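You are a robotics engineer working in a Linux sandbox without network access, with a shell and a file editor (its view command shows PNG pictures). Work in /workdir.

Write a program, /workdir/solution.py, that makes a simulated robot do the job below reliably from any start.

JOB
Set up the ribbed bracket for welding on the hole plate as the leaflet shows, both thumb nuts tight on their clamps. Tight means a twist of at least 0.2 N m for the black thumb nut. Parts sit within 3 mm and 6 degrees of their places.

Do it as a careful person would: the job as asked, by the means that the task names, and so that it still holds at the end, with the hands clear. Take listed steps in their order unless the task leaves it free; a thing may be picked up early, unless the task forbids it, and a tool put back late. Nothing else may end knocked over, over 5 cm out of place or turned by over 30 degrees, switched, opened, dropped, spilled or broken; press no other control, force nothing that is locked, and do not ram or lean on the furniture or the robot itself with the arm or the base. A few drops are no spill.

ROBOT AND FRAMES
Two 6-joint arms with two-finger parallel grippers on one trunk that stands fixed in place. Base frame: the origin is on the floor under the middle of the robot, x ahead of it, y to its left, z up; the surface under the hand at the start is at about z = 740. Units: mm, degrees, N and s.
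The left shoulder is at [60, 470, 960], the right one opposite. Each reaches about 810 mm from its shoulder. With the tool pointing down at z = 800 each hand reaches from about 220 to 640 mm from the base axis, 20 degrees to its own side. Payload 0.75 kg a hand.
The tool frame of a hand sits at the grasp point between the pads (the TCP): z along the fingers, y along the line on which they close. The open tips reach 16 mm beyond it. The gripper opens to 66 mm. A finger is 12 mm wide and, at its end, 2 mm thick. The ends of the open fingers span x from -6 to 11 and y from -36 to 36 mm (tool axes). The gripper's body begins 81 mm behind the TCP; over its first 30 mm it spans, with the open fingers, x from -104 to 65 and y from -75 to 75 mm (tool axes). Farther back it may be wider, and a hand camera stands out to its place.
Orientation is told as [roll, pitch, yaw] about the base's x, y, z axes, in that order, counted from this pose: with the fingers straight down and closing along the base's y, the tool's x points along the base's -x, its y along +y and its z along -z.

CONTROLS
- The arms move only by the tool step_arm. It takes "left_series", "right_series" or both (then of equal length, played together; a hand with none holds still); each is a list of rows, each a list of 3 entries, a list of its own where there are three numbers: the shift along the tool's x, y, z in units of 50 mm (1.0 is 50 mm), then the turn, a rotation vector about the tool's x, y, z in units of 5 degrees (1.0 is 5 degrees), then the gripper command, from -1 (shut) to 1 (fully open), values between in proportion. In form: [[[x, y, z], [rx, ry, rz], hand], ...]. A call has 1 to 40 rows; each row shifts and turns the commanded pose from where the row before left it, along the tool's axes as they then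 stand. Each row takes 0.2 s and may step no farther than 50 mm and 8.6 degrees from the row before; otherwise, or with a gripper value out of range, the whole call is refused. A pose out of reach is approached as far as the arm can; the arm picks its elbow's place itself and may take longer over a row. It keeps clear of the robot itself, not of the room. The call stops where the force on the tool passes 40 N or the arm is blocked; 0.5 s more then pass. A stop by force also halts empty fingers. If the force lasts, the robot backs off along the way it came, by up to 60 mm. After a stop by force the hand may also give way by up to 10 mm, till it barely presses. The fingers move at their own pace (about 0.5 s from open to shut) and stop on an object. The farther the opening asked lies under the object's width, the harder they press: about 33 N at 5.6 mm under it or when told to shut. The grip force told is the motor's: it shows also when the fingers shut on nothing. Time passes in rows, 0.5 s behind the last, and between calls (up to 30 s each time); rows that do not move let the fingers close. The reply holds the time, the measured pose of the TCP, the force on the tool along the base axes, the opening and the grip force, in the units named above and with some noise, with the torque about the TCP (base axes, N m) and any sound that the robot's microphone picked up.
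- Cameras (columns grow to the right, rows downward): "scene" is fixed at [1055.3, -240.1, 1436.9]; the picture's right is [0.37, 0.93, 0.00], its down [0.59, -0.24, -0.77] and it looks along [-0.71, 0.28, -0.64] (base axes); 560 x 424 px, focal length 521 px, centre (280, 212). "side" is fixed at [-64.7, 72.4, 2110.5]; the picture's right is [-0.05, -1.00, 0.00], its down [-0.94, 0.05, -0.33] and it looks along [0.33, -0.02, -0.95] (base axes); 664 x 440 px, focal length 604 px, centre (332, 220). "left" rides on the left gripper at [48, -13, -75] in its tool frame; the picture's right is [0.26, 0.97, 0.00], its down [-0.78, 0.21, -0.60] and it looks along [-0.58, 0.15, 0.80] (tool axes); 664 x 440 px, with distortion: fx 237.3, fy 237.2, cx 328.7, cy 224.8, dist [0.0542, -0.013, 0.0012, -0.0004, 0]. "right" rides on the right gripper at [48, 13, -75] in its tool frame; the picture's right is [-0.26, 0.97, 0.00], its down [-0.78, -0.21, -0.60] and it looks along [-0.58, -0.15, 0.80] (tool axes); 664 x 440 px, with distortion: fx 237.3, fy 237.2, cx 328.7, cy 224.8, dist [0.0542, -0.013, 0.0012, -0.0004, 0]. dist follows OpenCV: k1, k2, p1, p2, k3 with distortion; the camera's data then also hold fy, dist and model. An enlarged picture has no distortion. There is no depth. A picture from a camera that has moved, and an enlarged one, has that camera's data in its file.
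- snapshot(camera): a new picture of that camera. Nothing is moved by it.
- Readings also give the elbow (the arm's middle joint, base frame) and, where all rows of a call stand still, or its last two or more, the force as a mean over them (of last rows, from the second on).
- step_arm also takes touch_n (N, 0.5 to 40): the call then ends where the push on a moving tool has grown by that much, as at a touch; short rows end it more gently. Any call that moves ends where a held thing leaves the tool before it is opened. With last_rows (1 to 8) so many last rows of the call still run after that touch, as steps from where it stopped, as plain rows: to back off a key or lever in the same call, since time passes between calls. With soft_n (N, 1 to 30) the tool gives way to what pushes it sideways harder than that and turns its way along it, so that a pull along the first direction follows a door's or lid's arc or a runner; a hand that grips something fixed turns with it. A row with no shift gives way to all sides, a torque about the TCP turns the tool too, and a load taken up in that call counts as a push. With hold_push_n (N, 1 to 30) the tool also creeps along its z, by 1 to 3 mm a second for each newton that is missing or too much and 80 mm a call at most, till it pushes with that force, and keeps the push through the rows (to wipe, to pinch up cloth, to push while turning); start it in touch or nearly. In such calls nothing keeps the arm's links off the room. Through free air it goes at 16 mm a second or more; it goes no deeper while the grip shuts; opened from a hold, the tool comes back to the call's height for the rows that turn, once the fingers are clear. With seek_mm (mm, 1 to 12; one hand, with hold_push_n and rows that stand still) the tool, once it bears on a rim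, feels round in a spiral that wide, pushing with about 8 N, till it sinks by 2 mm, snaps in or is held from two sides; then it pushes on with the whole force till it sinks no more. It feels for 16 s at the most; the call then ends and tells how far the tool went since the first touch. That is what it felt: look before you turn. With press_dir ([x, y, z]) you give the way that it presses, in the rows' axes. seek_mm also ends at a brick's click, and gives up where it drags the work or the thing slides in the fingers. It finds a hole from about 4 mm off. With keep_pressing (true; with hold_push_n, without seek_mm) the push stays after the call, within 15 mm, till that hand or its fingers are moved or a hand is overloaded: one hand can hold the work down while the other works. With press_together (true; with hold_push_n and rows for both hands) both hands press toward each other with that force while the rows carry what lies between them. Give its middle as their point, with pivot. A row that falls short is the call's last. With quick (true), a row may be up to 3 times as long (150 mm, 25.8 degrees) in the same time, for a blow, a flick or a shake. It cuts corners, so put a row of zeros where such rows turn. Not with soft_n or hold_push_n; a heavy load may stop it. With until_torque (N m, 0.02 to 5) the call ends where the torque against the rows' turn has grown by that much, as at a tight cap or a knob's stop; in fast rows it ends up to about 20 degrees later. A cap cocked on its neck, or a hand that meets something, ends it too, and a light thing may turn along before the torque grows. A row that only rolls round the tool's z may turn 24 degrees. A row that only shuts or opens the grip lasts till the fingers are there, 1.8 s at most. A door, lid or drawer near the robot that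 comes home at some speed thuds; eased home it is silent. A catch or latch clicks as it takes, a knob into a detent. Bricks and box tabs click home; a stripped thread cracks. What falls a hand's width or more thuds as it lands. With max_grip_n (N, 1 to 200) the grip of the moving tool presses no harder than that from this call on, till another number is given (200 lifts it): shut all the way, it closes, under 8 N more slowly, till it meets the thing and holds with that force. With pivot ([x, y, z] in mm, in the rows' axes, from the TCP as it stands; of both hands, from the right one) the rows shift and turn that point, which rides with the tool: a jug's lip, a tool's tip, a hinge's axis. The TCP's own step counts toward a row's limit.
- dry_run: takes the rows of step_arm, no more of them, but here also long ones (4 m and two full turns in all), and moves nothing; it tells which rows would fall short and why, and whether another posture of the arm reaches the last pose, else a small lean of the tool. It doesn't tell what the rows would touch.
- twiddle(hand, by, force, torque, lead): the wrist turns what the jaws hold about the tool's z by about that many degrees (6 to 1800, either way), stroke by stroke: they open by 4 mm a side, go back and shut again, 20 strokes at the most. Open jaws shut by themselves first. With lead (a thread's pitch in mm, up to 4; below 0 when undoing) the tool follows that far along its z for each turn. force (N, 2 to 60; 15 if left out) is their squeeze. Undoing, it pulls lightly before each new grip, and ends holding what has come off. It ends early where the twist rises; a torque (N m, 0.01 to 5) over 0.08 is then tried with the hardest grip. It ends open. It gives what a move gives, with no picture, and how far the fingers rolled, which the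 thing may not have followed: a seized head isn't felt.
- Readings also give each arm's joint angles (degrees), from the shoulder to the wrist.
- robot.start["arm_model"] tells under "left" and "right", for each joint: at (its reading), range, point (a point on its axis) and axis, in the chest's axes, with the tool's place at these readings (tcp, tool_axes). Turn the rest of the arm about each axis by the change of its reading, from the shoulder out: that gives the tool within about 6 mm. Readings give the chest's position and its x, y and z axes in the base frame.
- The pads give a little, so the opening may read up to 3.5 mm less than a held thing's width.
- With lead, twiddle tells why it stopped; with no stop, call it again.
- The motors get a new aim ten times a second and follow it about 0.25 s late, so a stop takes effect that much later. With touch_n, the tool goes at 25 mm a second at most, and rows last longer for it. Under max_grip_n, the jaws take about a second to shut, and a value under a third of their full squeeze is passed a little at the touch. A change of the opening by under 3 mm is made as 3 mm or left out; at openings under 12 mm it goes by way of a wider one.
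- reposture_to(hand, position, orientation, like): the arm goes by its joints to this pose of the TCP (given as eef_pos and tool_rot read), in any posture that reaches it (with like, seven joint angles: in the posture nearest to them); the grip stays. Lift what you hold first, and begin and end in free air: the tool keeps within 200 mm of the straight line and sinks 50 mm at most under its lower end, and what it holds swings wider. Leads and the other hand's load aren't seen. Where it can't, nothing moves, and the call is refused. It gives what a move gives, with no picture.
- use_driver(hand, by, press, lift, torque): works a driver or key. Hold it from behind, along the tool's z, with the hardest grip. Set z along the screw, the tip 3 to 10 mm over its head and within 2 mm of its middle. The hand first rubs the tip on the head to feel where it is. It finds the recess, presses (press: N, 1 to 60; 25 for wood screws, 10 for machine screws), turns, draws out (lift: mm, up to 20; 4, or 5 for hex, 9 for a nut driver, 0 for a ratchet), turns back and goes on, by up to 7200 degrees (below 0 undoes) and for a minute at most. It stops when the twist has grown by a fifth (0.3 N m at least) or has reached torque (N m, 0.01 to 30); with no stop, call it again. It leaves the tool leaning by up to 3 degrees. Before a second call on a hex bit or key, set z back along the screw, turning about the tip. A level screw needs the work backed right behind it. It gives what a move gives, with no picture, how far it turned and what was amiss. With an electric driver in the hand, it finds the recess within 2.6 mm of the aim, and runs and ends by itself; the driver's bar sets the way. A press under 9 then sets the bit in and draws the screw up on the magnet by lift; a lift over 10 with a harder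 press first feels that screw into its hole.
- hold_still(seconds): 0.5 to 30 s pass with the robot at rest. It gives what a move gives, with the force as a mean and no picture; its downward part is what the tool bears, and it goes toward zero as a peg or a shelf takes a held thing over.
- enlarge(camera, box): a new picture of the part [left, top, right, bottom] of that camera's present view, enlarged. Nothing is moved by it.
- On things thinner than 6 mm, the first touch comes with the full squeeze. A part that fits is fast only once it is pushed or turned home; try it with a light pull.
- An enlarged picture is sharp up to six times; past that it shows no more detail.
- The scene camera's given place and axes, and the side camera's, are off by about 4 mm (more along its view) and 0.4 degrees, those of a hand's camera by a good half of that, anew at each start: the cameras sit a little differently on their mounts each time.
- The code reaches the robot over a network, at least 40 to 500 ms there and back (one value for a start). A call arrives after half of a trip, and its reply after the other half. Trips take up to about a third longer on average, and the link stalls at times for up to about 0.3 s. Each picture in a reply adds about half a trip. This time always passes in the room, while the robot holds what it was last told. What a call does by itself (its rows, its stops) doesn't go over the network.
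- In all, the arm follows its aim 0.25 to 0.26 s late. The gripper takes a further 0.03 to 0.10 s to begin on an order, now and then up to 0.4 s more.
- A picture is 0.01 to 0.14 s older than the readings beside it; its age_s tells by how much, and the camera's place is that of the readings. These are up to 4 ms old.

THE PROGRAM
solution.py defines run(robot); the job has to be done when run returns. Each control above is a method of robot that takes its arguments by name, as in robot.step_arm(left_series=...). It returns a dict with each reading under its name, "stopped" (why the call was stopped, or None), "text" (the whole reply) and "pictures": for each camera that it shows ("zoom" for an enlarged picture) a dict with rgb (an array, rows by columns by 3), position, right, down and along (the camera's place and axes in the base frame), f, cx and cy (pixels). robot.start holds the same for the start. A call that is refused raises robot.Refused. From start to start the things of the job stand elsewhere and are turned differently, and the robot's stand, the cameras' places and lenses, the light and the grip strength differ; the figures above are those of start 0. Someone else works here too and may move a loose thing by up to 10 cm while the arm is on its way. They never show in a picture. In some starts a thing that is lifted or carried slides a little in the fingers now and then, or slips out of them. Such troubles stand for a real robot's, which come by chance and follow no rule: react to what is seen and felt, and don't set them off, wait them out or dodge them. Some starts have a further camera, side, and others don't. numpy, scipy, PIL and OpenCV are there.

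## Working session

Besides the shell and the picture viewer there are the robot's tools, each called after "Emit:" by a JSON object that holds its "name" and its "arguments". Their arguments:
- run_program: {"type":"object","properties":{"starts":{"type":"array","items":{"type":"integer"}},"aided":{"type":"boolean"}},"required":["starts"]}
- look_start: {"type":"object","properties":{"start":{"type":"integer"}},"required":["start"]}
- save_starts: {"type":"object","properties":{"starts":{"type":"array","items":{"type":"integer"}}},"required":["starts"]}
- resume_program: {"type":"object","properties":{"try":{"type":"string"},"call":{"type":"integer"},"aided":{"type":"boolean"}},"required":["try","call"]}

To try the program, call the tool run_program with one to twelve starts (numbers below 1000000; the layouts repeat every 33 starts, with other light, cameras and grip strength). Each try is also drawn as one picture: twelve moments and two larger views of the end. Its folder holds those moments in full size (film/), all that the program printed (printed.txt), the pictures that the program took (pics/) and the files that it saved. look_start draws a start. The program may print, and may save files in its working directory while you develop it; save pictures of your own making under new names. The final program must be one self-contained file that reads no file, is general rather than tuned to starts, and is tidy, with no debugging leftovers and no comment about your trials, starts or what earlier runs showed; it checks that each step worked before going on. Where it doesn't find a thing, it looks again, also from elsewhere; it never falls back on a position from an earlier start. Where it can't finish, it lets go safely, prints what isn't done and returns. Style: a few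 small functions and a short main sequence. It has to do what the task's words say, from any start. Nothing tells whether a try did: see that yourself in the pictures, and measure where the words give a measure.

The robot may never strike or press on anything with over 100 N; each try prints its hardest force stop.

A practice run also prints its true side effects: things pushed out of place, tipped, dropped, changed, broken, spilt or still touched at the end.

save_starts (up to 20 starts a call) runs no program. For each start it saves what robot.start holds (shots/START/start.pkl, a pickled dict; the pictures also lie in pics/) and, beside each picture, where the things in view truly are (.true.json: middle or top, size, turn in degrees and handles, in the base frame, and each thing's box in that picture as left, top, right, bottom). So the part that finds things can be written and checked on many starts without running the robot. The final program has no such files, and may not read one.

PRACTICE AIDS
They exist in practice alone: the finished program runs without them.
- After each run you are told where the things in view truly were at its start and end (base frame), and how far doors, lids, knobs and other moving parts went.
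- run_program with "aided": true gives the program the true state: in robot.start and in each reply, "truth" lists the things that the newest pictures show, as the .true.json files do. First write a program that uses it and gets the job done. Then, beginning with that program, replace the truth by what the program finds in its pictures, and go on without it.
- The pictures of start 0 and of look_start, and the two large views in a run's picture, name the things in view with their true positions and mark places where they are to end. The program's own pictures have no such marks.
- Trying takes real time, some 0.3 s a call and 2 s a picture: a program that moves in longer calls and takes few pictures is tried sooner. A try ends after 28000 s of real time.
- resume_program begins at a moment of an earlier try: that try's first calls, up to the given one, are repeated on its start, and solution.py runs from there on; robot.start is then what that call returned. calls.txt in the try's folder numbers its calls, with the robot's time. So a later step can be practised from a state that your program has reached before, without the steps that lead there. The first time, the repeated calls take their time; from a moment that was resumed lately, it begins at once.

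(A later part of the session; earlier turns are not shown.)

View /workdir/tmp/m.png

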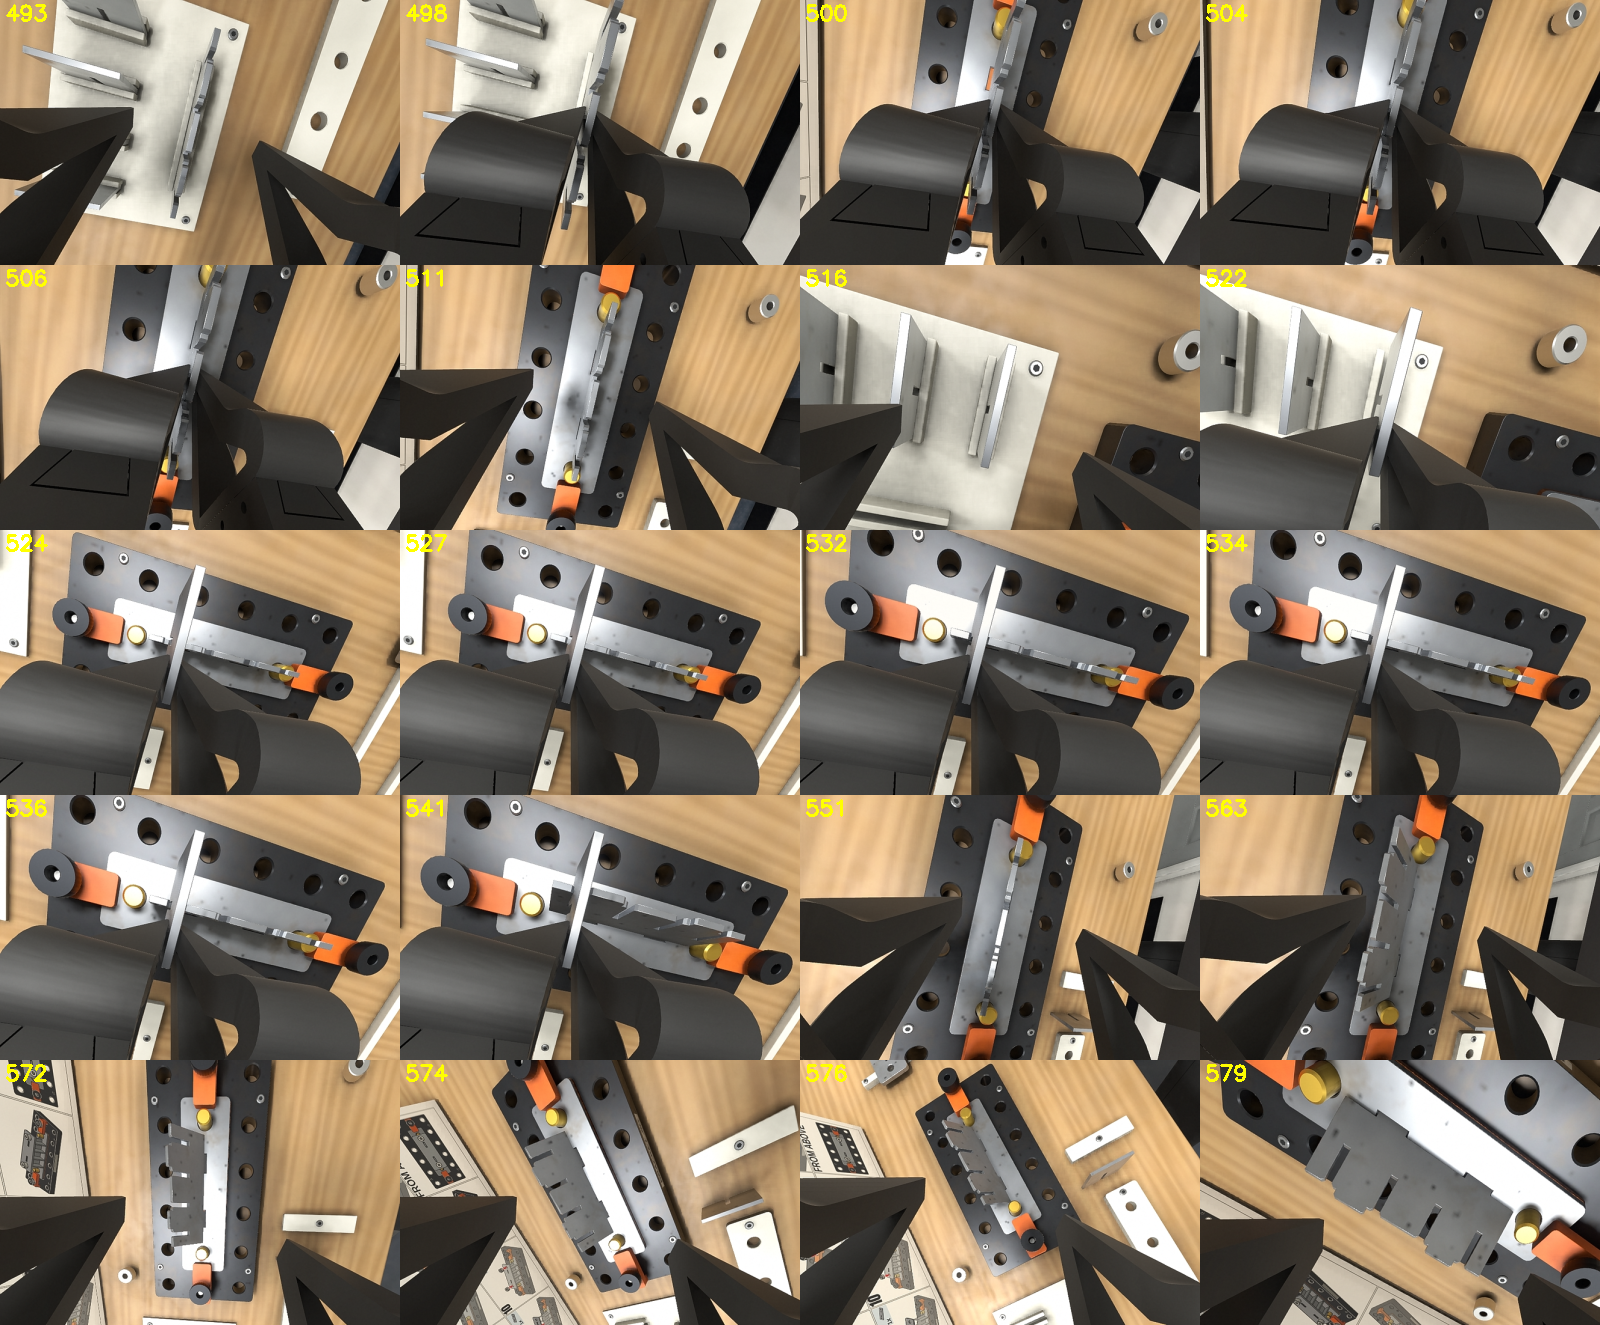

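```bash
cd /workdir && head -30 src/a_geometry.py && grep -n "\.rgb\|\.maps\|\.image\|edge_map" src/*.py | grep -v z_debug; cat src/b_things.py
```

```text
"""Sets up the ribbed bracket on the hole plate, as the leaflet shows.

Things are found by laying edge models of them on camera pictures. All poses are 4 x 4 matrices in the station's
frame: origin in the middle of the hole plate's top, x away from the robot, y along the plate, z up; mm and degrees.
"""
import copy
import itertools
import re
from contextlib import suppress
from functools import partial

import cv2
import numpy as np
from numpy.linalg import inv, norm
from scipy.spatial import ConvexHull, cKDTree
from scipy.spatial.transform import Rotation

# ---------------------------------------------------------------- poses

UP = np.array([0.0, 0.0, 1.0])
SAME = np.eye(4)


def rot(vector):
    return Rotation.from_rotvec(np.radians(vector)).as_matrix()


def rotvec(matrix):
    return np.degrees(Rotation.from_matrix(matrix).as_rotvec())

src/c_vision.py:11:        self.rgb, self.pose = picture["rgb"], pose
src/c_vision.py:13:        self.image = cv2.GaussianBlur(np.log(self.rgb.astype(np.float32) + 30), (0, 0), 0.9)
src/c_vision.py:14:        self.clear, self.maps = self.mask(blocks, 2 + int(self.f / 80)), {}
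src/c_vision.py:18:        mask = np.pad(np.ones(np.subtract(self.rgb.shape[:2], 6), np.uint8), 3)
src/c_vision.py:41:        return np.exp(self.image[self.index(self.pixels(points))]) - 29
src/c_vision.py:47:    def edge_map(self, slack):
src/c_vision.py:49:        if 0 not in self.maps:
src/c_vision.py:50:            dx, dy = cv2.Sobel(self.image, -1, 1, 0) / 8, cv2.Sobel(self.image, -1, 0, 1) / 8
src/c_vision.py:56:            self.maps[0] = [(clarity * np.maximum(np.cos(twice - 2 * np.pi * k / BINS), 0) ** 2).astype(np.uint8) for k in range(BINS)]
src/c_vision.py:57:        if slack not in self.maps:
src/c_vision.py:59:            self.maps[slack] = np.stack([cv2.GaussianBlur(cv2.dilate(m, disc), (0, 0), 0.6 * slack) for m in self.maps[0]])
src/c_vision.py:60:        return self.maps[slack]
src/c_vision.py:67:        profile = sum(cv2.remap(self.image, (lines + k * across).astype(np.float32), None, cv2.INTER_LINEAR,
src/c_vision.py:125:            scores = view.edge_map(slack)[(bins, *view.index(spots))].mean(1) / 255 - 0.004 * (steps ** 2).sum(1)
src/c_vision.py:201:        edge_map = view.edge_map(min((2, 3, 5, 8, 13), key=lambda s: abs(s - 0.7 * cell * view.scale(centre))))
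src/c_vision.py:208:                scores = (edge_map[(bins, *index)] - 0.4 * edge_map[(bins - BINS // 2, *index)]).mean(1) / 255
# ---------------------------------------------------------------- the gripper (tool axes)

TIP = np.array([3.0, 0.0, 16.0])
OPEN = 66.0
FINGER = [(16, -2, 8, 0, 3), (-15, -13.5, 14.5, 3, 16.5), (-34, -21, 19, 4.8, 22), (-43, -26, 28, 5.7, 24),
          (-53, -30, 29, 6.5, 25), (-72, -25, 22, 7, 26)]  # sections: z, x from, x to, y from, y to
BODY = [([(-26, -72), (24, -72), (32, -94), (32, -101), (-36, -101), (-36, -94)], 76),
        ([(-40, -100), (-104, -92), (-116, -118), (-74, -139), (-40, -133)], 25),
        ([(20, -86), (46, -75), (57, -69), (66, -84), (52, -93), (20, -93)], 22),
        ([(-36, -101), (20, -101), (38, -135), (38, -200), (-30, -200)], 32)]  # outlines in x and z, half widths
FINGER_BLOCKS = [(np.array([(x, side * y, z) for z, *span in pair for x in span[:2] for y in span[2:]], float), side)
                 for pair in zip(FINGER, FINGER[1:]) for side in (-1, 1)]
BLOCKS = FINGER_BLOCKS + [(np.array([(x, y, z) for x, z in loop for y in (-half, half)], float), 0) for loop, half in BODY]
SKIN = np.vstack([np.c_[points, np.full(len(points), side)] for corners, side in BLOCKS
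                  for points in [hull_points(corners, np.interp(corners[:, 2].max(), [-100, -30, 16], [18, 10, 4]))]])
SKIN_ROOM = np.minimum((TIP[2] - SKIN[:, 2]) * 0.06, 6)


def gripper_skin(opening):
    """Points on the gripper at an opening, or at each of an array of openings."""
    return SKIN[:, :3] + np.multiply.outer(opening, np.outer(SKIN[:, 3], [0, 0.5, 0]))


HULL = gripper_skin(OPEN)[ConvexHull(gripper_skin(OPEN)).vertices]


class Fingertips:
    """The edges of the open fingertips that the hand's own camera sees; it can be fitted like a Shape."""

    def __init__(self):
        lines = [((7.8, 0, 16), (-1.6, 0, 16), 12), ((-1.6, 0, 16), (-21.9, 5.6, -40), 50), ((7.8, 3.1, 16), (14.2, 16.4, -15), 30)]
        rows = []
        for side, (start, end, count) in itertools.product((-1, 1), lines):
            start, end = ((np.array(p) + [0, OPEN / 2, 0]) * [1, side, 1] for p in (start, end))
            rows += [np.r_[start + share * (end - start), unit(end - start), UP, -UP, 1] for share in np.linspace(0.08, 0.92, count)]
        self.edges = np.array(rows)

    def hides(self, pose, points, eye):
        return np.zeros(len(points), bool)


# ---------------------------------------------------------------- the station and the parts

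TABLE = -25.0
ACROSS, BOTH_WAYS = turn(2, 90), turn(2, [90, -90])
ON_EDGE = turn(0, 90)
DOWN = turn(1, 180)
STUD_HEIGHT = 28.6

HOLE_PLATE = Shape(Slab([(outline(140, 290, 5), 0, 0)] + [(circle(16.3, x, y), 0, 1.05) for x in (-50, 0, 50)
                                                          for y in range(-125, 126, 50) if x or abs(y) < 100], TABLE, 0),
                   *(Slab([(circle(8, 0, y), 0, 1.1)], 0, STUD_HEIGHT) for y in (-125, 125)), spacing=2)
RACK_SLOTS = {"web": [shift(-20, 290, -15.5) @ ACROSS], "rib": [shift(58, 290 + y, -20) for y in (-66, -22, 22, 66)]}
FURNITURE = [(25, 290, 150, 200, 5), (-20, 290, 14, 112, 24), *((58, 290 + y, 58, 14, 22) for y in (-66, -22, 22, 66)),
             (-140, 220, 44, 220, 10), (-150, 35.5, 93, 19, 10), (-15, -265, 300, 16, 10), (-15, -355, 300, 16, 10)]  # x, y, sizes
FURNITURE_BLOCKS = [np.array([(*corner, TABLE + z) for corner in outline(length, width, 0, x, y) for z in (0, height)])
                    for x, y, length, width, height in FURNITURE]
LEAFLET_BLOCK = np.array([(x, y, z) for x, z in ((230, TABLE), (330, TABLE), (350, 200)) for y in (-260, 260)])
TABLE_AREA = np.array([(-250, -560), (290, 560)])


def plate_shape(length, thickness, hole, hole_at, slotted):
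    holes = [(circle(hole, x), 0.75, 0.75) for x in (-hole_at, hole_at)]
    slots = [(outline(20.4, 4.4, 0, x), 0.75, 0.75) for x in (-32, 32) if slotted]
    return Shape(Slab([(outline(length, 56, 5), 0, 0), *holes, *slots], 0, thickness), spacing=1.6)


def sheet_shape(half):
    """An upright sheet, 4 mm thick, from the right half of its outline."""
    half = np.array(half, float)
    return Shape(Slab([(np.vstack([half, half[::-1] * [-1, 1]]), 0.15, 0.15)], -1.95, 1.95, ON_EDGE))


def web_shape():
    tab = [(22, 0), (22, -3.5), (23, -4.5), (41, -4.5), (42, -3.5), (42, 0)]
    slot = [(3.7, 50), (2.3, 48.6), (2.3, 24.7), (-2.3, 24.7), (-2.3, 48.6), (-3.7, 50)]
    return sheet_shape([*tab, (62, 0), (62, 50), *((48 + x, z) for x, z in slot), *((x, 50 - z) for x, z in tab[::-1]),
                        *((16 + x, z) for x, z in slot)])


class Grasp:
    """A way to hold a part: the tool's pose in the part's frame, the width held and what speaks against it.

    With a roll, the tool comes at the part askew, and the part tilts into line as the fingers close.
    """

    def __init__(self, point, closing, pitch, depth, width, cost, slack=13, roll=0):
        self.pose, self.approach = (shift(*point) @ closing @ turn(0, askew) @ turn(1, pitch) @ DOWN @ shift(*(depth * UP - TIP))
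                                    for askew in (0, roll))
        self.point, self.width, self.cost = np.array(point, float), width, cost
        self.opening = min(width + slack, OPEN)

    def slipped(self, pose):
        """The same grasp with the tool in another pose on the part."""
        grasp = copy.copy(self)
        grasp.pose = grasp.approach = pose
        return grasp


def pinches(point, width, depth=3.0, closing=SAME, cost=0.0, pitches=range(-180, 180, 10)):
    """Grasps that close along the y of the closing axes, leaning about that line by each of the pitches."""
    return [Grasp(point, closing, pitch, depth, width, cost) for pitch in pitches]


def nips(top, width, closing=SAME):
    """Shallow, leaning grasps at a part's top, for where the fingers have no room to get further down."""
    return [Grasp(top + higher * UP, closing, side * pitch, 4.5, width, 3 + higher, 9)
            for higher in (-2.5, 0, 2) for side in (-1, 1) for pitch in range(25, 56, 5)]


def edge_pinches(point, width, thickness, closing=SAME, cost=0.0):
    """Grasps across a plate from the z side of the closing axes, the fingertips level with its far face or past it."""
    return [Grasp(point, closing, pitch, (thickness / 2 + past - 5 * abs(np.sin(lean))) / np.cos(lean), width, cost + shallow, 16)
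            for pitch in range(-55, 56, 5) for lean in [np.radians(pitch)] for past, shallow in ((-0.6, 3), (3, 0.5), (5.5, 0))]


class Kind:
    """What is known of a kind of part.

    turns: its symmetries; rests: the attitudes in which it can lie, the usual one first; entry: the height over its
    place at which it meets its mate; play: the sideways error allowed there; drop: how far it may slide down by itself;
    holes: the middles of the holes in its upper face.
    """

    def __init__(self, name, shape, mass, tint, turns, rests, grasps, entry, play, drop=0.0, holes=()):
        self.name, self.shape, self.mass, self.tint, self.turns = name, shape, mass, tint, np.array(turns)
        self.entry, self.play, self.drop, self.holes = entry, play, drop, np.reshape(holes, (-1, 3))
        self.flat = shape.radius > 35
        self.rests = [self.stood(rest) for rest in rests]
        self.height = apply(self.rests[0], shape.corners)[:, 2].max()
        self.grasps = [grasp for grasp in grasps if self.admits(grasp)]
        self.costs = np.array([grasp.cost for grasp in self.grasps])

    def stood(self, attitude):
        """The pose in an attitude with the middle over the origin and the lowest corner level with it."""
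        return shift(*-apply(attitude, self.shape.middle)[:2], -apply(attitude, self.shape.corners)[:, 2].min()) @ attitude

    def admits(self, grasp):
        skin = apply(grasp.pose, gripper_skin(grasp.width + 3))
        return (self.shape.distance(skin) > 0.3 + SKIN_ROOM * (SKIN[:, 3] == 0)).all()


def plate_kind(name, length, thickness, hole, hole_at, mass, tint, entry, play, drop):
    grasps = [grasp for x in (0, -7, 7, -14, 14, -24, 24)
              for grasp in edge_pinches((x, 0, thickness / 2), 56, thickness, cost=(x / 12) ** 2)]
    return Kind(name, plate_shape(length, thickness, hole, hole_at, tint == "steel"), mass, tint, HALF_TURNS, [SAME], grasps,
                entry, play, drop, holes=[(x, 0, thickness) for x in (-hole_at, hole_at)])


def sheet_grasps(places, spans):
    """Grasps by the faces at the given places, and by the edges (closing axes, width) for a sheet that lies flat."""
    faces = [grasp for x, z in places
             for grasp in pinches((x, 0, z), 4, 5, cost=abs(x) / 30, pitches=np.arange(-90, 91, 5) + 180 * (z < 25))]
    return faces + [grasp for closing, width in spans for side in (0, 180)
                    for grasp in edge_pinches((0, 0, 25), width, 4, ON_EDGE @ turn(0, side) @ closing, cost=3)[::3]]


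def rim_grasps(top):
    """Shallow grasps with the fingers wide apart, for a sheet that leans over."""
    return [Grasp((0, 0, top - 5), SAME, pitch, 5, 4, 4, 24) for pitch in range(-60, 61, 10)]


def end_grasps(bottom, top):
    """Grasps by the two ends, for a round part that has rolled up against something."""
    return [Grasp((bottom + top) / 2 * UP, turn(0, side), 0, depth, top - bottom, 7 - depth / 2, 10) for side in (90, -90) for depth in (2, 5)]


def round_grasps(diameter, bottom, middle, top):
    askew = [Grasp((top - lower) * UP, turn(2, yaw), side * pitch, 4.5, diameter, 7 - lower, 8, roll) for lower in (0, 2)
             for yaw in (0, 7.5) for side in (-1, 1) for pitch in range(30, 51, 5) for roll in (-10, 10)]
    return (pinches(middle * UP, diameter, pitches=range(-110, 111, 5)) + pinches((top - 8) * UP, diameter, pitches=range(115, 246, 5))
            + nips(top * UP, diameter) + askew + end_grasps(bottom, top))


def clamp_grasps():
    """Grasps across the strap clamp's width, length and thickness."""
    return (pinches((6, 0, 15.5), 24, 3) + pinches((6, 0, 15.5), 24, 3, turn(2, 180)) + nips(np.array([6, 0, 21]), 24)
            + [grasp for closing in HALF_TURNS for grasp in pinches((6, 0, 12), 24, 3, closing, 1, range(120, 241, 10))]
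            + [grasp for closing in BOTH_WAYS for z in (15, 17.5) for grasp in pinches((8.5, 0, z), 55, 2, closing, 3)]
            + [grasp for side in (90, -90) for grasp in pinches((10, 0, 15), 12, 3, turn(0, side), cost=3)])


HALF_TURNS = turn(2, [0, 180])
SPINS = turn(2, np.arange(0, 360, 15))
TIPPED, LYING, UPTURNED = turn(1, [45, 90, 180])
FLAT, LEANING = turn(0, 90), turn(0, 62)

PIN = Kind("locating pin", Shape(Slab([(circle(16), 1.5, 1.5)], 0, 52)), 0.08, "brass",
           [*SPINS, *(shift(0, 0, 52) @ UPTURNED @ SPINS)], [SAME, LYING], pinches((0, 0, 40), 16, 4) + end_grasps(0, 52), 25, 1.4, drop=4)
COPPER = plate_kind("copper plate", 200, 4, 16.5, 75, 0.39, "copper", 27, 1.4, 6)
FOOT = plate_kind("foot plate", 200, 5, 16.5, 75, 0.41, "steel", 23, 1.4, 6)
TOP = plate_kind("top plate", 150, 6, 12.5, 59, 0.37, "steel", 4.5, 0.8, 0)
CLAMP = Kind("strap clamp", Shape(Slab([(outline(55, 24, 3, 8.5), 0, 0), (circle(8.5), 0.6, 0.6)], 9, 21),
                                  Slab([(outline(8.5, 22, 0, -14.5), 0, 0)], 0, 9)), 0.1, "orange",
             [SAME], [turn(1, 11), turn(0, 90), turn(0, -90), UPTURNED, turn(1, -90)],
             clamp_grasps(), STUD_HEIGHT - 9, 1.1, 6, holes=[(0, 0, 21)])
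NUT = Kind("thumb nut", Shape(Slab([(circle(27.4), 0, 0), (circle(8.4), 0, 0.5)], 5, 16),
                              Slab([(circle(18), 0, 0), (circle(8.4), 0.5, 0)], 0, 5)), 0.04, "black",
           SPINS, [SAME, TIPPED, LYING, UPTURNED], round_grasps(27.4, 0, 11, 16), STUD_HEIGHT - 21, 0.8, holes=[(0, 0, 16)])
WEB = Kind("web", web_shape(), 0.19, "steel", HALF_TURNS, [FLAT, SAME, LYING],
           sheet_grasps([(0, 35), (-30, 37), (30, 37)], [(SAME, 50)]) + rim_grasps(50), 4.5, 0.8)
RIB = Kind("rib", sheet_shape([(2.3, 25.3), (2.3, 1.4), (3.7, 0), (27, 0), (27, 50)]), 0.08, "steel", HALF_TURNS,
           [FLAT, SAME, LYING, UPTURNED],
           sheet_grasps([(0, 39), (-13, 39), (13, 39), (-15, 11), (15, 11)], [(SAME, 50), *((way, 54) for way in BOTH_WAYS)]), 50, 1.0)
BOSS = Kind("weld boss", Shape(Slab([(circle(22), 0, 0.8), (circle(8), 0, 0.6)], 0, 14),
                               Slab([(circle(12), 1.2, 0), (circle(8), 0.3, 0)], -6, 0)), 0.04, "steel",
            SPINS, [SAME, TIPPED, LYING, UPTURNED], round_grasps(22, -6, 8, 14), 6, 1.0, holes=[(0, 0, 14)])

FLIPS = {kind: [motion(np.r_[0, 0, 0, vector], np.array(point)) for vector in vectors]  # turns that keep the outline
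         for kind, point, vectors in ((NUT, (0, 0, 10.5), [(0, 180, 0)]), (BOSS, (0, 0, 7), [(0, 180, 0)]),
                                      (CLAMP, (8.5, 0, 15), 180 * np.eye(3)), (RIB, (0, 0, 25), np.outer([90, 180, 270], [0, 1, 0])))}
TELLTALES = {NUT: Shape(NUT.shape.slabs[1]), BOSS: Shape(BOSS.shape.slabs[1]), RIB: sheet_shape([(2.3, 0), (2.3, 25.3)]),
             CLAMP: Shape(CLAMP.shape.slabs[1], Slab([(circle(9.4), 0, 0)], 9, 21))}  # a collar, the slot, the heel and the hole

LEAFLET = [(PIN, [shift(0, y, TABLE) for y in (-75, 75)]),
           (COPPER, [ACROSS]),
           (FOOT, [shift(0, 0, 4) @ ACROSS]),
           (CLAMP, [shift(0, -125, 0) @ ACROSS, shift(0, 125, 0) @ inv(ACROSS)]),
           (NUT, [shift(0, y, 21) for y in (-125, 125)]),
           (WEB, [shift(0, 0, 9) @ ACROSS]),
           (RIB, [shift(0, y, 9) for y in (-48, -16, 16, 48)]),
           (TOP, [shift(0, 0, 59) @ ACROSS]),
           (BOSS, [shift(0, y, 65) for y in (-59, 59)])]


class Part:
    """One part: its pose (None while it is lost), the pose that it was lost from, and the place that it is fitted in."""

    def __init__(self, kind):
        self.kind, self.failures, self.tight = kind, 0, False
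        self.pose = self.last_pose = self.place = None

    def lose(self):
        self.pose, self.last_pose = None, self.pose if self.last_pose is None else self.last_pose

    def ground(self):
        """Raise a pose that was measured as reaching into the table."""
        if self.pose is not None:
            self.pose = shift(0, 0, max(TABLE - apply(self.pose, self.kind.shape.corners)[:, 2].min(), 0)) @ self.pose

    @property
    def body(self):
        return self.kind.shape, self.pose

    @property
    def middle(self):
        return apply(self.pose, self.kind.shape.middle)


def spins_freely(kind, pose):
    return len(kind.turns) > 2 and abs(pose[2, 2]) > 0.95


def on_edge(kind, pose):
    return kind in (WEB, RIB) and abs(pose[2, 1]) < 0.5


def in_rack(kind, pose):
    return any(max(misfit(kind, pose, slot)) < 12 for slot in RACK_SLOTS.get(kind.name, ()))


def nearest_twin(kind, place, pose):
    """Of the poses that count as the place, the one nearest to the given pose."""
    twin = min(place @ kind.turns, key=lambda twin: norm(gap(twin, pose)[3:]))
    return twin @ turn(2, gap(SAME, inv(twin) @ pose)[5]) if spins_freely(kind, twin) else twin


def misfit(kind, pose, place):
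    """How far a part's corners are from where they are in the place: sideways, and in height."""
    offsets = abs(apply(pose, kind.shape.corners) - apply(nearest_twin(kind, place, pose), kind.shape.corners))
    return norm(offsets[:, :2], axis=1).max(), offsets[:, 2].max()


def sits(part, place):
    return max(misfit(part.kind, part.pose, place)) < 2.5


def engaged(part, place):
    """Whether a part is on or in its mate, so that it only has to be pushed or screwed further down."""
    sideways, upward = (np.inf, np.inf) if place is None else misfit(part.kind, part.pose, place)
    return sideways < 4 and upward < part.kind.entry + (3 if part.kind is NUT else -6)


class Mishap(Exception):
    """A step did not go as planned."""


class Halt(Mishap):
    """The robot has stopped a move at so low a force that it may have been the joints' friction."""


class Setback(Exception):
    """A part that was fitted has been upset."""
```

```bash
cd /workdir && cat src/g_plan.py; sed -n 95,145p src/d_arm.py; sed -n 300,400p src/d_arm.py
```

```text
# ---------------------------------------------------------------- planning grasps and routes

HOVER = 45.0
DETOUR = 6.0  # what it counts for to change hands, or to set a part down on the way
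PROBES = np.array([turn(2, yaw) @ turn(1, pitch) @ DOWN @ shift(*[5 * np.sign(pitch), 0, 0] - TIP) for yaw in range(0, 360, 15)
                   for pitch in (-50, -40, -30, -20, 20, 30, 40, 50)])  # the shut fingertips' lowest edge at the origin


def tool_costs(arm, tools, openings, relief):
    """What speaks against each pose of the tool: a lean, awkward joints and, given a relief, little room."""
    lean = angle(tools[..., :3, 2], -UP)
    costs = np.where(lean < 60, (lean / 35) ** 2, np.inf)
    good = np.isfinite(costs)
    costs[good] += (strain(arm.solve(tools[good])) + strain(arm.solve(shift(0, 0, HOVER) @ tools[good]))) / 2
    good = np.isfinite(costs)
    if relief and good.any():
        openings, tools = np.broadcast_to(openings, good.shape)[good], tools[good]
        room = np.concatenate([(relief.room(apply(tools[k:k + 100], gripper_skin(openings[k:k + 100]))) - SKIN_ROOM).min(1)
                               for k in range(0, len(tools), 100)])
        costs[good] += np.where(room > 0.3, 3 * ramp(-room, -4, 0) ** 2, np.inf) + into_leaflet(*arm.balls(arm.solve(tools))) / 15
    return costs


def grasp_costs(arm, kind, pose, grasps, relief, taking, side=0):
    """For each grasp of a part that is taken from or left in a pose: the least cost over its symmetries, and the tool's pose.

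    With a side, the whole gripper has to keep to that half of the part.
    """
    local = kind.turns[:, None] @ [grasp.approach if taking else grasp.pose for grasp in grasps]
    costs = tool_costs(arm, pose @ local, [grasp.opening for grasp in grasps], relief)
    if side:
        costs[(side * apply(local, HULL)[..., 0]).min(-1) < 2.5] = np.inf
    if kind is NUT and pose[2, 3] > 10:
        costs = np.max([np.roll(costs, -k, 0) for k in range(-4, 1)], 0)
    best = costs.argmin(0), np.arange(len(grasps))
    return costs[best], pose @ local[best]


def pick_cost(cell, kind, pose, relief):
    """What speaks against taking a part from a pose, for the better arm."""
    return min((grasp_costs(arm, kind, pose, kind.grasps, relief, True)[0] + kind.costs).min() for arm in cell.arms)


def finish_costs(cell, arm, part, place, grasps):
    """The costs and the poses of the tool for letting a part go in its place."""
    relief = cell.relief(part, also=[(part.kind.shape, place)])
    costs, tools = grasp_costs(arm, part.kind, shift(0, 0, part.kind.drop) @ place, grasps, relief, False)
    return costs, shift(0, 0, -part.kind.drop) @ tools


def built_before(kind):
    """The bodies that stand on the hole plate by the time a kind of part is due."""
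    return [(earlier.shape, place) for earlier, places in itertools.takewhile(lambda step: step[0] is not kind, LEAFLET) for place in places]


def hemmed_in(cell, part):
    """Whether what is built before a part is due would make it hard to take from where it lies."""
    now, later = (pick_cost(cell, part.kind, part.pose, cell.relief(also=also)) for also in ([], built_before(part.kind)))
    return later > 5 and later >= now + 2


def meeting_poses(arm, kind):
    """Poses low over the table in which a large part can pass from the arm to the other one."""
    middle = apply(arm.base, np.zeros(3))[1]
    return [shift(x, middle + y, 50) @ turn(2, yaw - 90 * arm.side) for x in (-170, -140, -110) for y in (-50, 0, 50)
            for yaw in range(-40, 41, 20) if kind.flat]


def resting_poses(cell, part, arm):
    """Poses on free spots of the table in front of the robot."""
    kind, relief, spots = part.kind, cell.relief(part), apply(arm.base, grid((270, -200), (560, 201), 12))
    spots[:, 2] = TABLE
    for rest in kind.rests:
        for yaw in [0] if spins_freely(kind, rest) else range(0, 360, 45):
            attitude = turn(2, yaw) @ rest
            corners = apply(attitude, thinned(kind.shape.solid, 60))
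            covered = spots[:, None] + np.vstack([corners, corners + 12 * unit(corners)])
            free = spots[((relief.height(covered, -1) <= TABLE) & (covered[..., 0] > TABLE_AREA[0, 0] + 25)).all(1)]
            for ideal in apply(arm.base, [(360, 0, 740), (400, 120, 740), (400, -120, 740)]) if len(free) else ():
                yield shift(*free[norm(free - ideal, axis=1).argmin()]) @ attitude


class Leg:
    """A planned move of a part by one arm with one grasp, as far as the pose `end` of the tool."""

    def __init__(self, cost, arm=None, grasp=None, end=None, then=None):
        self.cost, self.arm, self.grasp, self.end, self.then = cost, arm, grasp, end, then


def detour(cell, part, arm, grasps, so_far, finishes, aloft, pose, relief):
    """The best way on by a stopover, aloft or on the table, for an arm that holds a part in one of the grasps."""
    kind = part.kind
    costs, tools = grasp_costs(arm, kind, shift(0, 0, 3) @ pose, grasps, relief, False, -aloft)
    best, onward = np.argmin(so_far + costs), np.inf
    for taker in [arm.other] if aloft else cell.arms:
        useful = np.flatnonzero(np.isfinite(finishes[taker]))
        if len(useful) and np.isfinite(so_far + costs).any():
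            takes, _ = grasp_costs(taker, kind, pose, [kind.grasps[k] for k in useful], relief, True, aloft)
            onward = min(onward, (takes + finishes[taker][useful]).min())
    upset = DETOUR * angle(pose[2, :3], UP) / 90
    return Leg(DETOUR + upset + so_far[best] + costs[best] + onward, arm, grasps[best], tools[best], "hand over" if aloft else "set down")


def best_detour(cell, part, place, options, to_beat):
    """The best move to a stopover on the way to the place; with no place, to where the part is easy to take again."""
    kind, best = part.kind, to_beat
    finishes = {arm: kind.costs + (0 if place is None else finish_costs(cell, arm, part, place, kind.grasps)[0]) for arm in cell.arms}
    trials = [(*option, finishes, False, pose) for option in options for pose in resting_poses(cell, part, option[0])]
    trials += [(*option, finishes, True, pose) for option in options for pose in meeting_poses(option[0], kind) if place is not None]
    variety = 2 * (part.failures > 0) * RANDOM.random(len(trials))
    bounds = variety + [detour(cell, part, *trial, None).cost for trial in trials]
    for rank, k in enumerate(np.argsort(bounds)):
        if bounds[k] + 1 < best.cost and (rank < 25 or not best.arm):
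            leg = detour(cell, part, *trials[k], cell.relief(part, also=[(kind.shape, trials[k][-1]), *built_before(kind)]))
            leg.cost += variety[k]
            best = min(best, leg, key=lambda leg: leg.cost)
    return best


def best_leg(cell, part, place, options):
    """The best next move, out of options (arm, grasps, their costs so far): to the part's place or to a stopover."""
    best = Leg(np.inf)
    for arm, grasps, so_far in options if place is not None else ():
        costs, tools = finish_costs(cell, arm, part, place, grasps)
        k = np.argmin(so_far + costs)
        best = min(best, Leg(so_far[k] + costs[k], arm, grasps[k], tools[k], "fit"), key=lambda leg: leg.cost)
    if best.cost > DETOUR + 4 and not engaged(part, place):
        best = best_detour(cell, part, place, options, best)
    return best if best.arm or place is None else best_leg(cell, part, None, options)


def plan_carry(cell, arm, place):
    """The next leg for the part that an arm holds; if the fingers have gone too deep, it will be let go a little higher."""
    backs = np.array([0, 2, 4])
    return best_leg(cell, arm.part, place, [(arm, [arm.grasp.slipped(inv(arm.hold) @ shift(0, 0, -back)) for back in backs], backs)])


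def plan_pick(cell, part, place, arms, side=0):
    """The first leg for a part that one of the arms has yet to take, and the pose of the tool that takes it."""
    kind, relief, options, tools = part.kind, cell.relief(part, also=[part.body]), [], {}
    for arm in arms:
        costs, poses = grasp_costs(arm, kind, part.pose, kind.grasps, relief, True, side)
        costs += kind.costs + part.failures * RANDOM.random(len(costs))
        useful = np.flatnonzero(np.isfinite(costs))
        tools.update({(arm, kind.grasps[k]): poses[k] for k in useful})
        if len(useful):
            options.append((arm, [kind.grasps[k] for k in useful], costs[useful]))
    leg = best_leg(cell, part, place, options) if options else Leg(np.inf)
    return leg, tools.get((leg.arm, leg.grasp))


def towed(kind, pose, hole, pull):
    """Where a part ends up when it is pulled along by a hole: its other end trails."""
    lever = 1.7 * (hole - apply(pose, kind.shape.middle)) * [1, 1, 0]
    skew = np.arctan2(np.cross(lever, pull)[2], lever @ pull)
    swing = np.degrees(skew - 2 * np.arctan(np.tan(skew / 2) * np.exp(-norm(pull) / norm(lever)))) if norm(lever) > 30 else 0
    return motion(np.r_[pull, 0, 0, swing], hole) @ pose


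def slide_cost(kind, poses, relief):
    """What speaks against sliding a part through the poses: things in its way or near it, or coming off what bears it."""
    points = apply(np.array(poses), thinned(kind.shape.solid, 400))
    points[..., 2] += np.quantile(relief.height(points[0]) - points[0, :, 2], 0.99)
    blocked, brushed, borne = ((relief.height(points, level) > points[..., 2] + higher).mean(1) for level, higher in ((0, 3), (2, 3), (0, -3)))
    leaflet = into_leaflet(points)
    if blocked.max() > blocked[0] + 0.01:
        return np.inf
    return 60 * (brushed.max() - brushed[0]) + 5 * (1 - borne.min() / borne[0]) + (leaflet.max() - leaflet[0]) / 10


def tows_from(cell, kind, pose, relief):
    """Ways to pull a part on from a pose: the cost, where it ends up, and (arm, pose of the tool, hole, pull)."""
    corners = apply(pose, kind.shape.corners)
    for hole, way, length in itertools.product(apply(pose, kind.holes), circle(2)[::2], (15, 30, 50, 85)):
        pulls = np.outer(np.linspace(0, length, 6), [*way, 0])
        poses, may_tip = [towed(kind, pose, hole, pull) for pull in pulls], np.ptp(corners[:, :2] @ way) < 1.8 * kind.height
        pushes = ramp((apply(pose, kind.shape.middle) - hole) @ pulls[-1], 0, 2000)
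        cost = slide_cost(kind, poses, relief) + length / 50 + 5 * may_tip + pushes
        if np.isfinite(cost):
            tools = np.array([shift(*hole + pull) @ PROBES for pull in pulls[[0, -1]]])
            costs = np.array([tool_costs(arm, tools, 0, relief).max(0) for arm in cell.arms])
            arm, probe = np.unravel_index(costs.argmin(), costs.shape)
            if np.isfinite(costs.min()):
                yield cost + costs.min() / 2, poses[-1], (cell.arms[arm], tools[0, probe], hole, pulls[-1])


def plan_tow(cell, part):
    """If a part is very hard to take, the first of up to three pulls that get it to a better spot."""
    kind, relief, chains, plan = part.kind, cell.relief(part), [(0, part.pose, None)], None
    to_beat = pick_cost(cell, kind, part.pose, cell.relief()) + min(part.failures, 3) - DETOUR
    for pulls in range(3):
        if to_beat < 5 + 3 * pulls or part.pose[2, 2] < 0.8:
            break
        chains = [(so_far + cost + (2 + part.failures) * RANDOM.random(), end, first or tow)
                  for so_far, pose, first in chains for cost, end, tow in tows_from(cell, kind, pose, relief)]
        for so_far, end, first in chains:
            if so_far < to_beat and (total := so_far + pick_cost(cell, kind, end, relief)) < to_beat:
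                to_beat, plan = total, first
        chains = [chains[k] for k in RANDOM.permutation(len(chains))[:20]]
    return plan
    step = gap(start, end)
    return np.array([frame(rot(share * step[3:]) @ start[:3, :3], start[:3, 3] + share * step[:3]) for share in shares])


class Arm:
    """One arm: a model of where its tool truly is, and a controller that allows for its sag and friction."""

    def __init__(self, robot, name):
        self.robot, self.name, self.side = robot, name, 1 if name == "left" else -1
        self.shoulder = shift(60, 470 * self.side, 960)
        self.base = shift(-500, 0, -765)
        self.command = self.part = self.grasp = self.hold = self.first_hold = self.other = None
        self.errors, self.covariance = np.zeros(30), np.diag(np.r_[MODEL_DOUBT, LOCAL_DOUBT] ** 2)
        self.trim, self.opening, self.load = np.zeros(6), OPEN, 0.0
        self.read(robot.start)
        self.checked_at, self.in_step = self.q, False
        self.mount = self.told_mount = inv(self.reading) @ camera_pose(robot.start["pictures"][name])

    def call(self, control, **arguments):
        """Use one of the robot's controls and take both arms' readings from the reply."""
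        try:
            reply = getattr(self.robot, control)(**arguments)
        except self.robot.Refused as refusal:
            raise Mishap(f"the {self.name} arm refused a move: {refusal}")
        self.read(reply)
        self.other.read(reply)
        short = "out of reach" in reply["text"]
        if reply["stopped"] or short:
            self.command = self.shoulder @ chain(self.q - SAG * torques(self.q, 0)[0])[6]
            self.trim, self.in_step = np.zeros(6), False
        for arm in (self, self.other):
            if arm.part and arm.width < arm.grasp.width / 2 - 0.5:
                part = arm.forget_part()
                part.lose()
                raise Mishap(f"the {part.kind.name} slipped out of the fingers")
        if short:
            raise Mishap(f"the {self.name} arm cannot reach there")
        if reply["stopped"]:
            hard = any(int(force) > 44 for force in re.findall(r"(\d+) N", reply["stopped"]))
            raise (Mishap if hard else Halt)(f"the {self.name} arm was {reply['stopped']}")

    def take_part(self, part, hold):
        self.part, self.hold, self.first_hold = part, hold, hold

    def forget_part(self):
        """Note that the held part is now on its own, where the hand has it."""
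        part, self.part, self.load = self.part, None, 0.0
        part.pose = self.pose @ self.hold
        return part

    def read(self, reply):
        if free:
            self.learn(path[-1], stirred)

    def line(self, start, end):
        return self.solve(between(start, end, np.linspace(0, 1, 12)))

    def move(self, tool, pace=30.0, free=True, press=0.0):
        """Move the tool in a straight line."""
        path = self.line(self.pose, tool)
        if abs(path - path.clip(JOINT_LOW, JOINT_HIGH)).max() > 6:
            raise Mishap(f"the {self.name} arm cannot reach there")
        self.follow(paced(path, pace), free, press)

    def settle(self, tool, points, sideways, upward, free=True):
        """Nudge the tool till the points on it are that near their places; tells the miss as a share of that."""
        for tries_left in (3, 2, 1, 0):
            misses = abs(apply(tool, points) - apply(self.pose, points))
            miss = max(norm(misses[:, :2], axis=1).max() / sideways, misses[:, 2].max() / upward)
            note("settle", self.name, tries_left, miss, gap(self.pose, tool))  #D
            if miss < 1 or not tries_left:
                return miss
            self.move(tool, 10, free)

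    def relax(self):
        """Stay, with no more push on the joints than bears the arm and its load."""
        self.order([self.neutral(self.q)])

    def grip(self, opening):
        """Set the opening, and wait till the fingers are there or have met something."""
        self.opening, before = opening, self.width
        for _ in range(3):
            with suppress(Halt):
                if abs(self.width - opening) > 2:
                    self.call("step_arm", **{self.name + "_series": [[[0, 0, 0], [0, 0, 0], float(2 * opening / OPEN - 1)]]})
                if abs(self.width - before) > 1:
                    return
```

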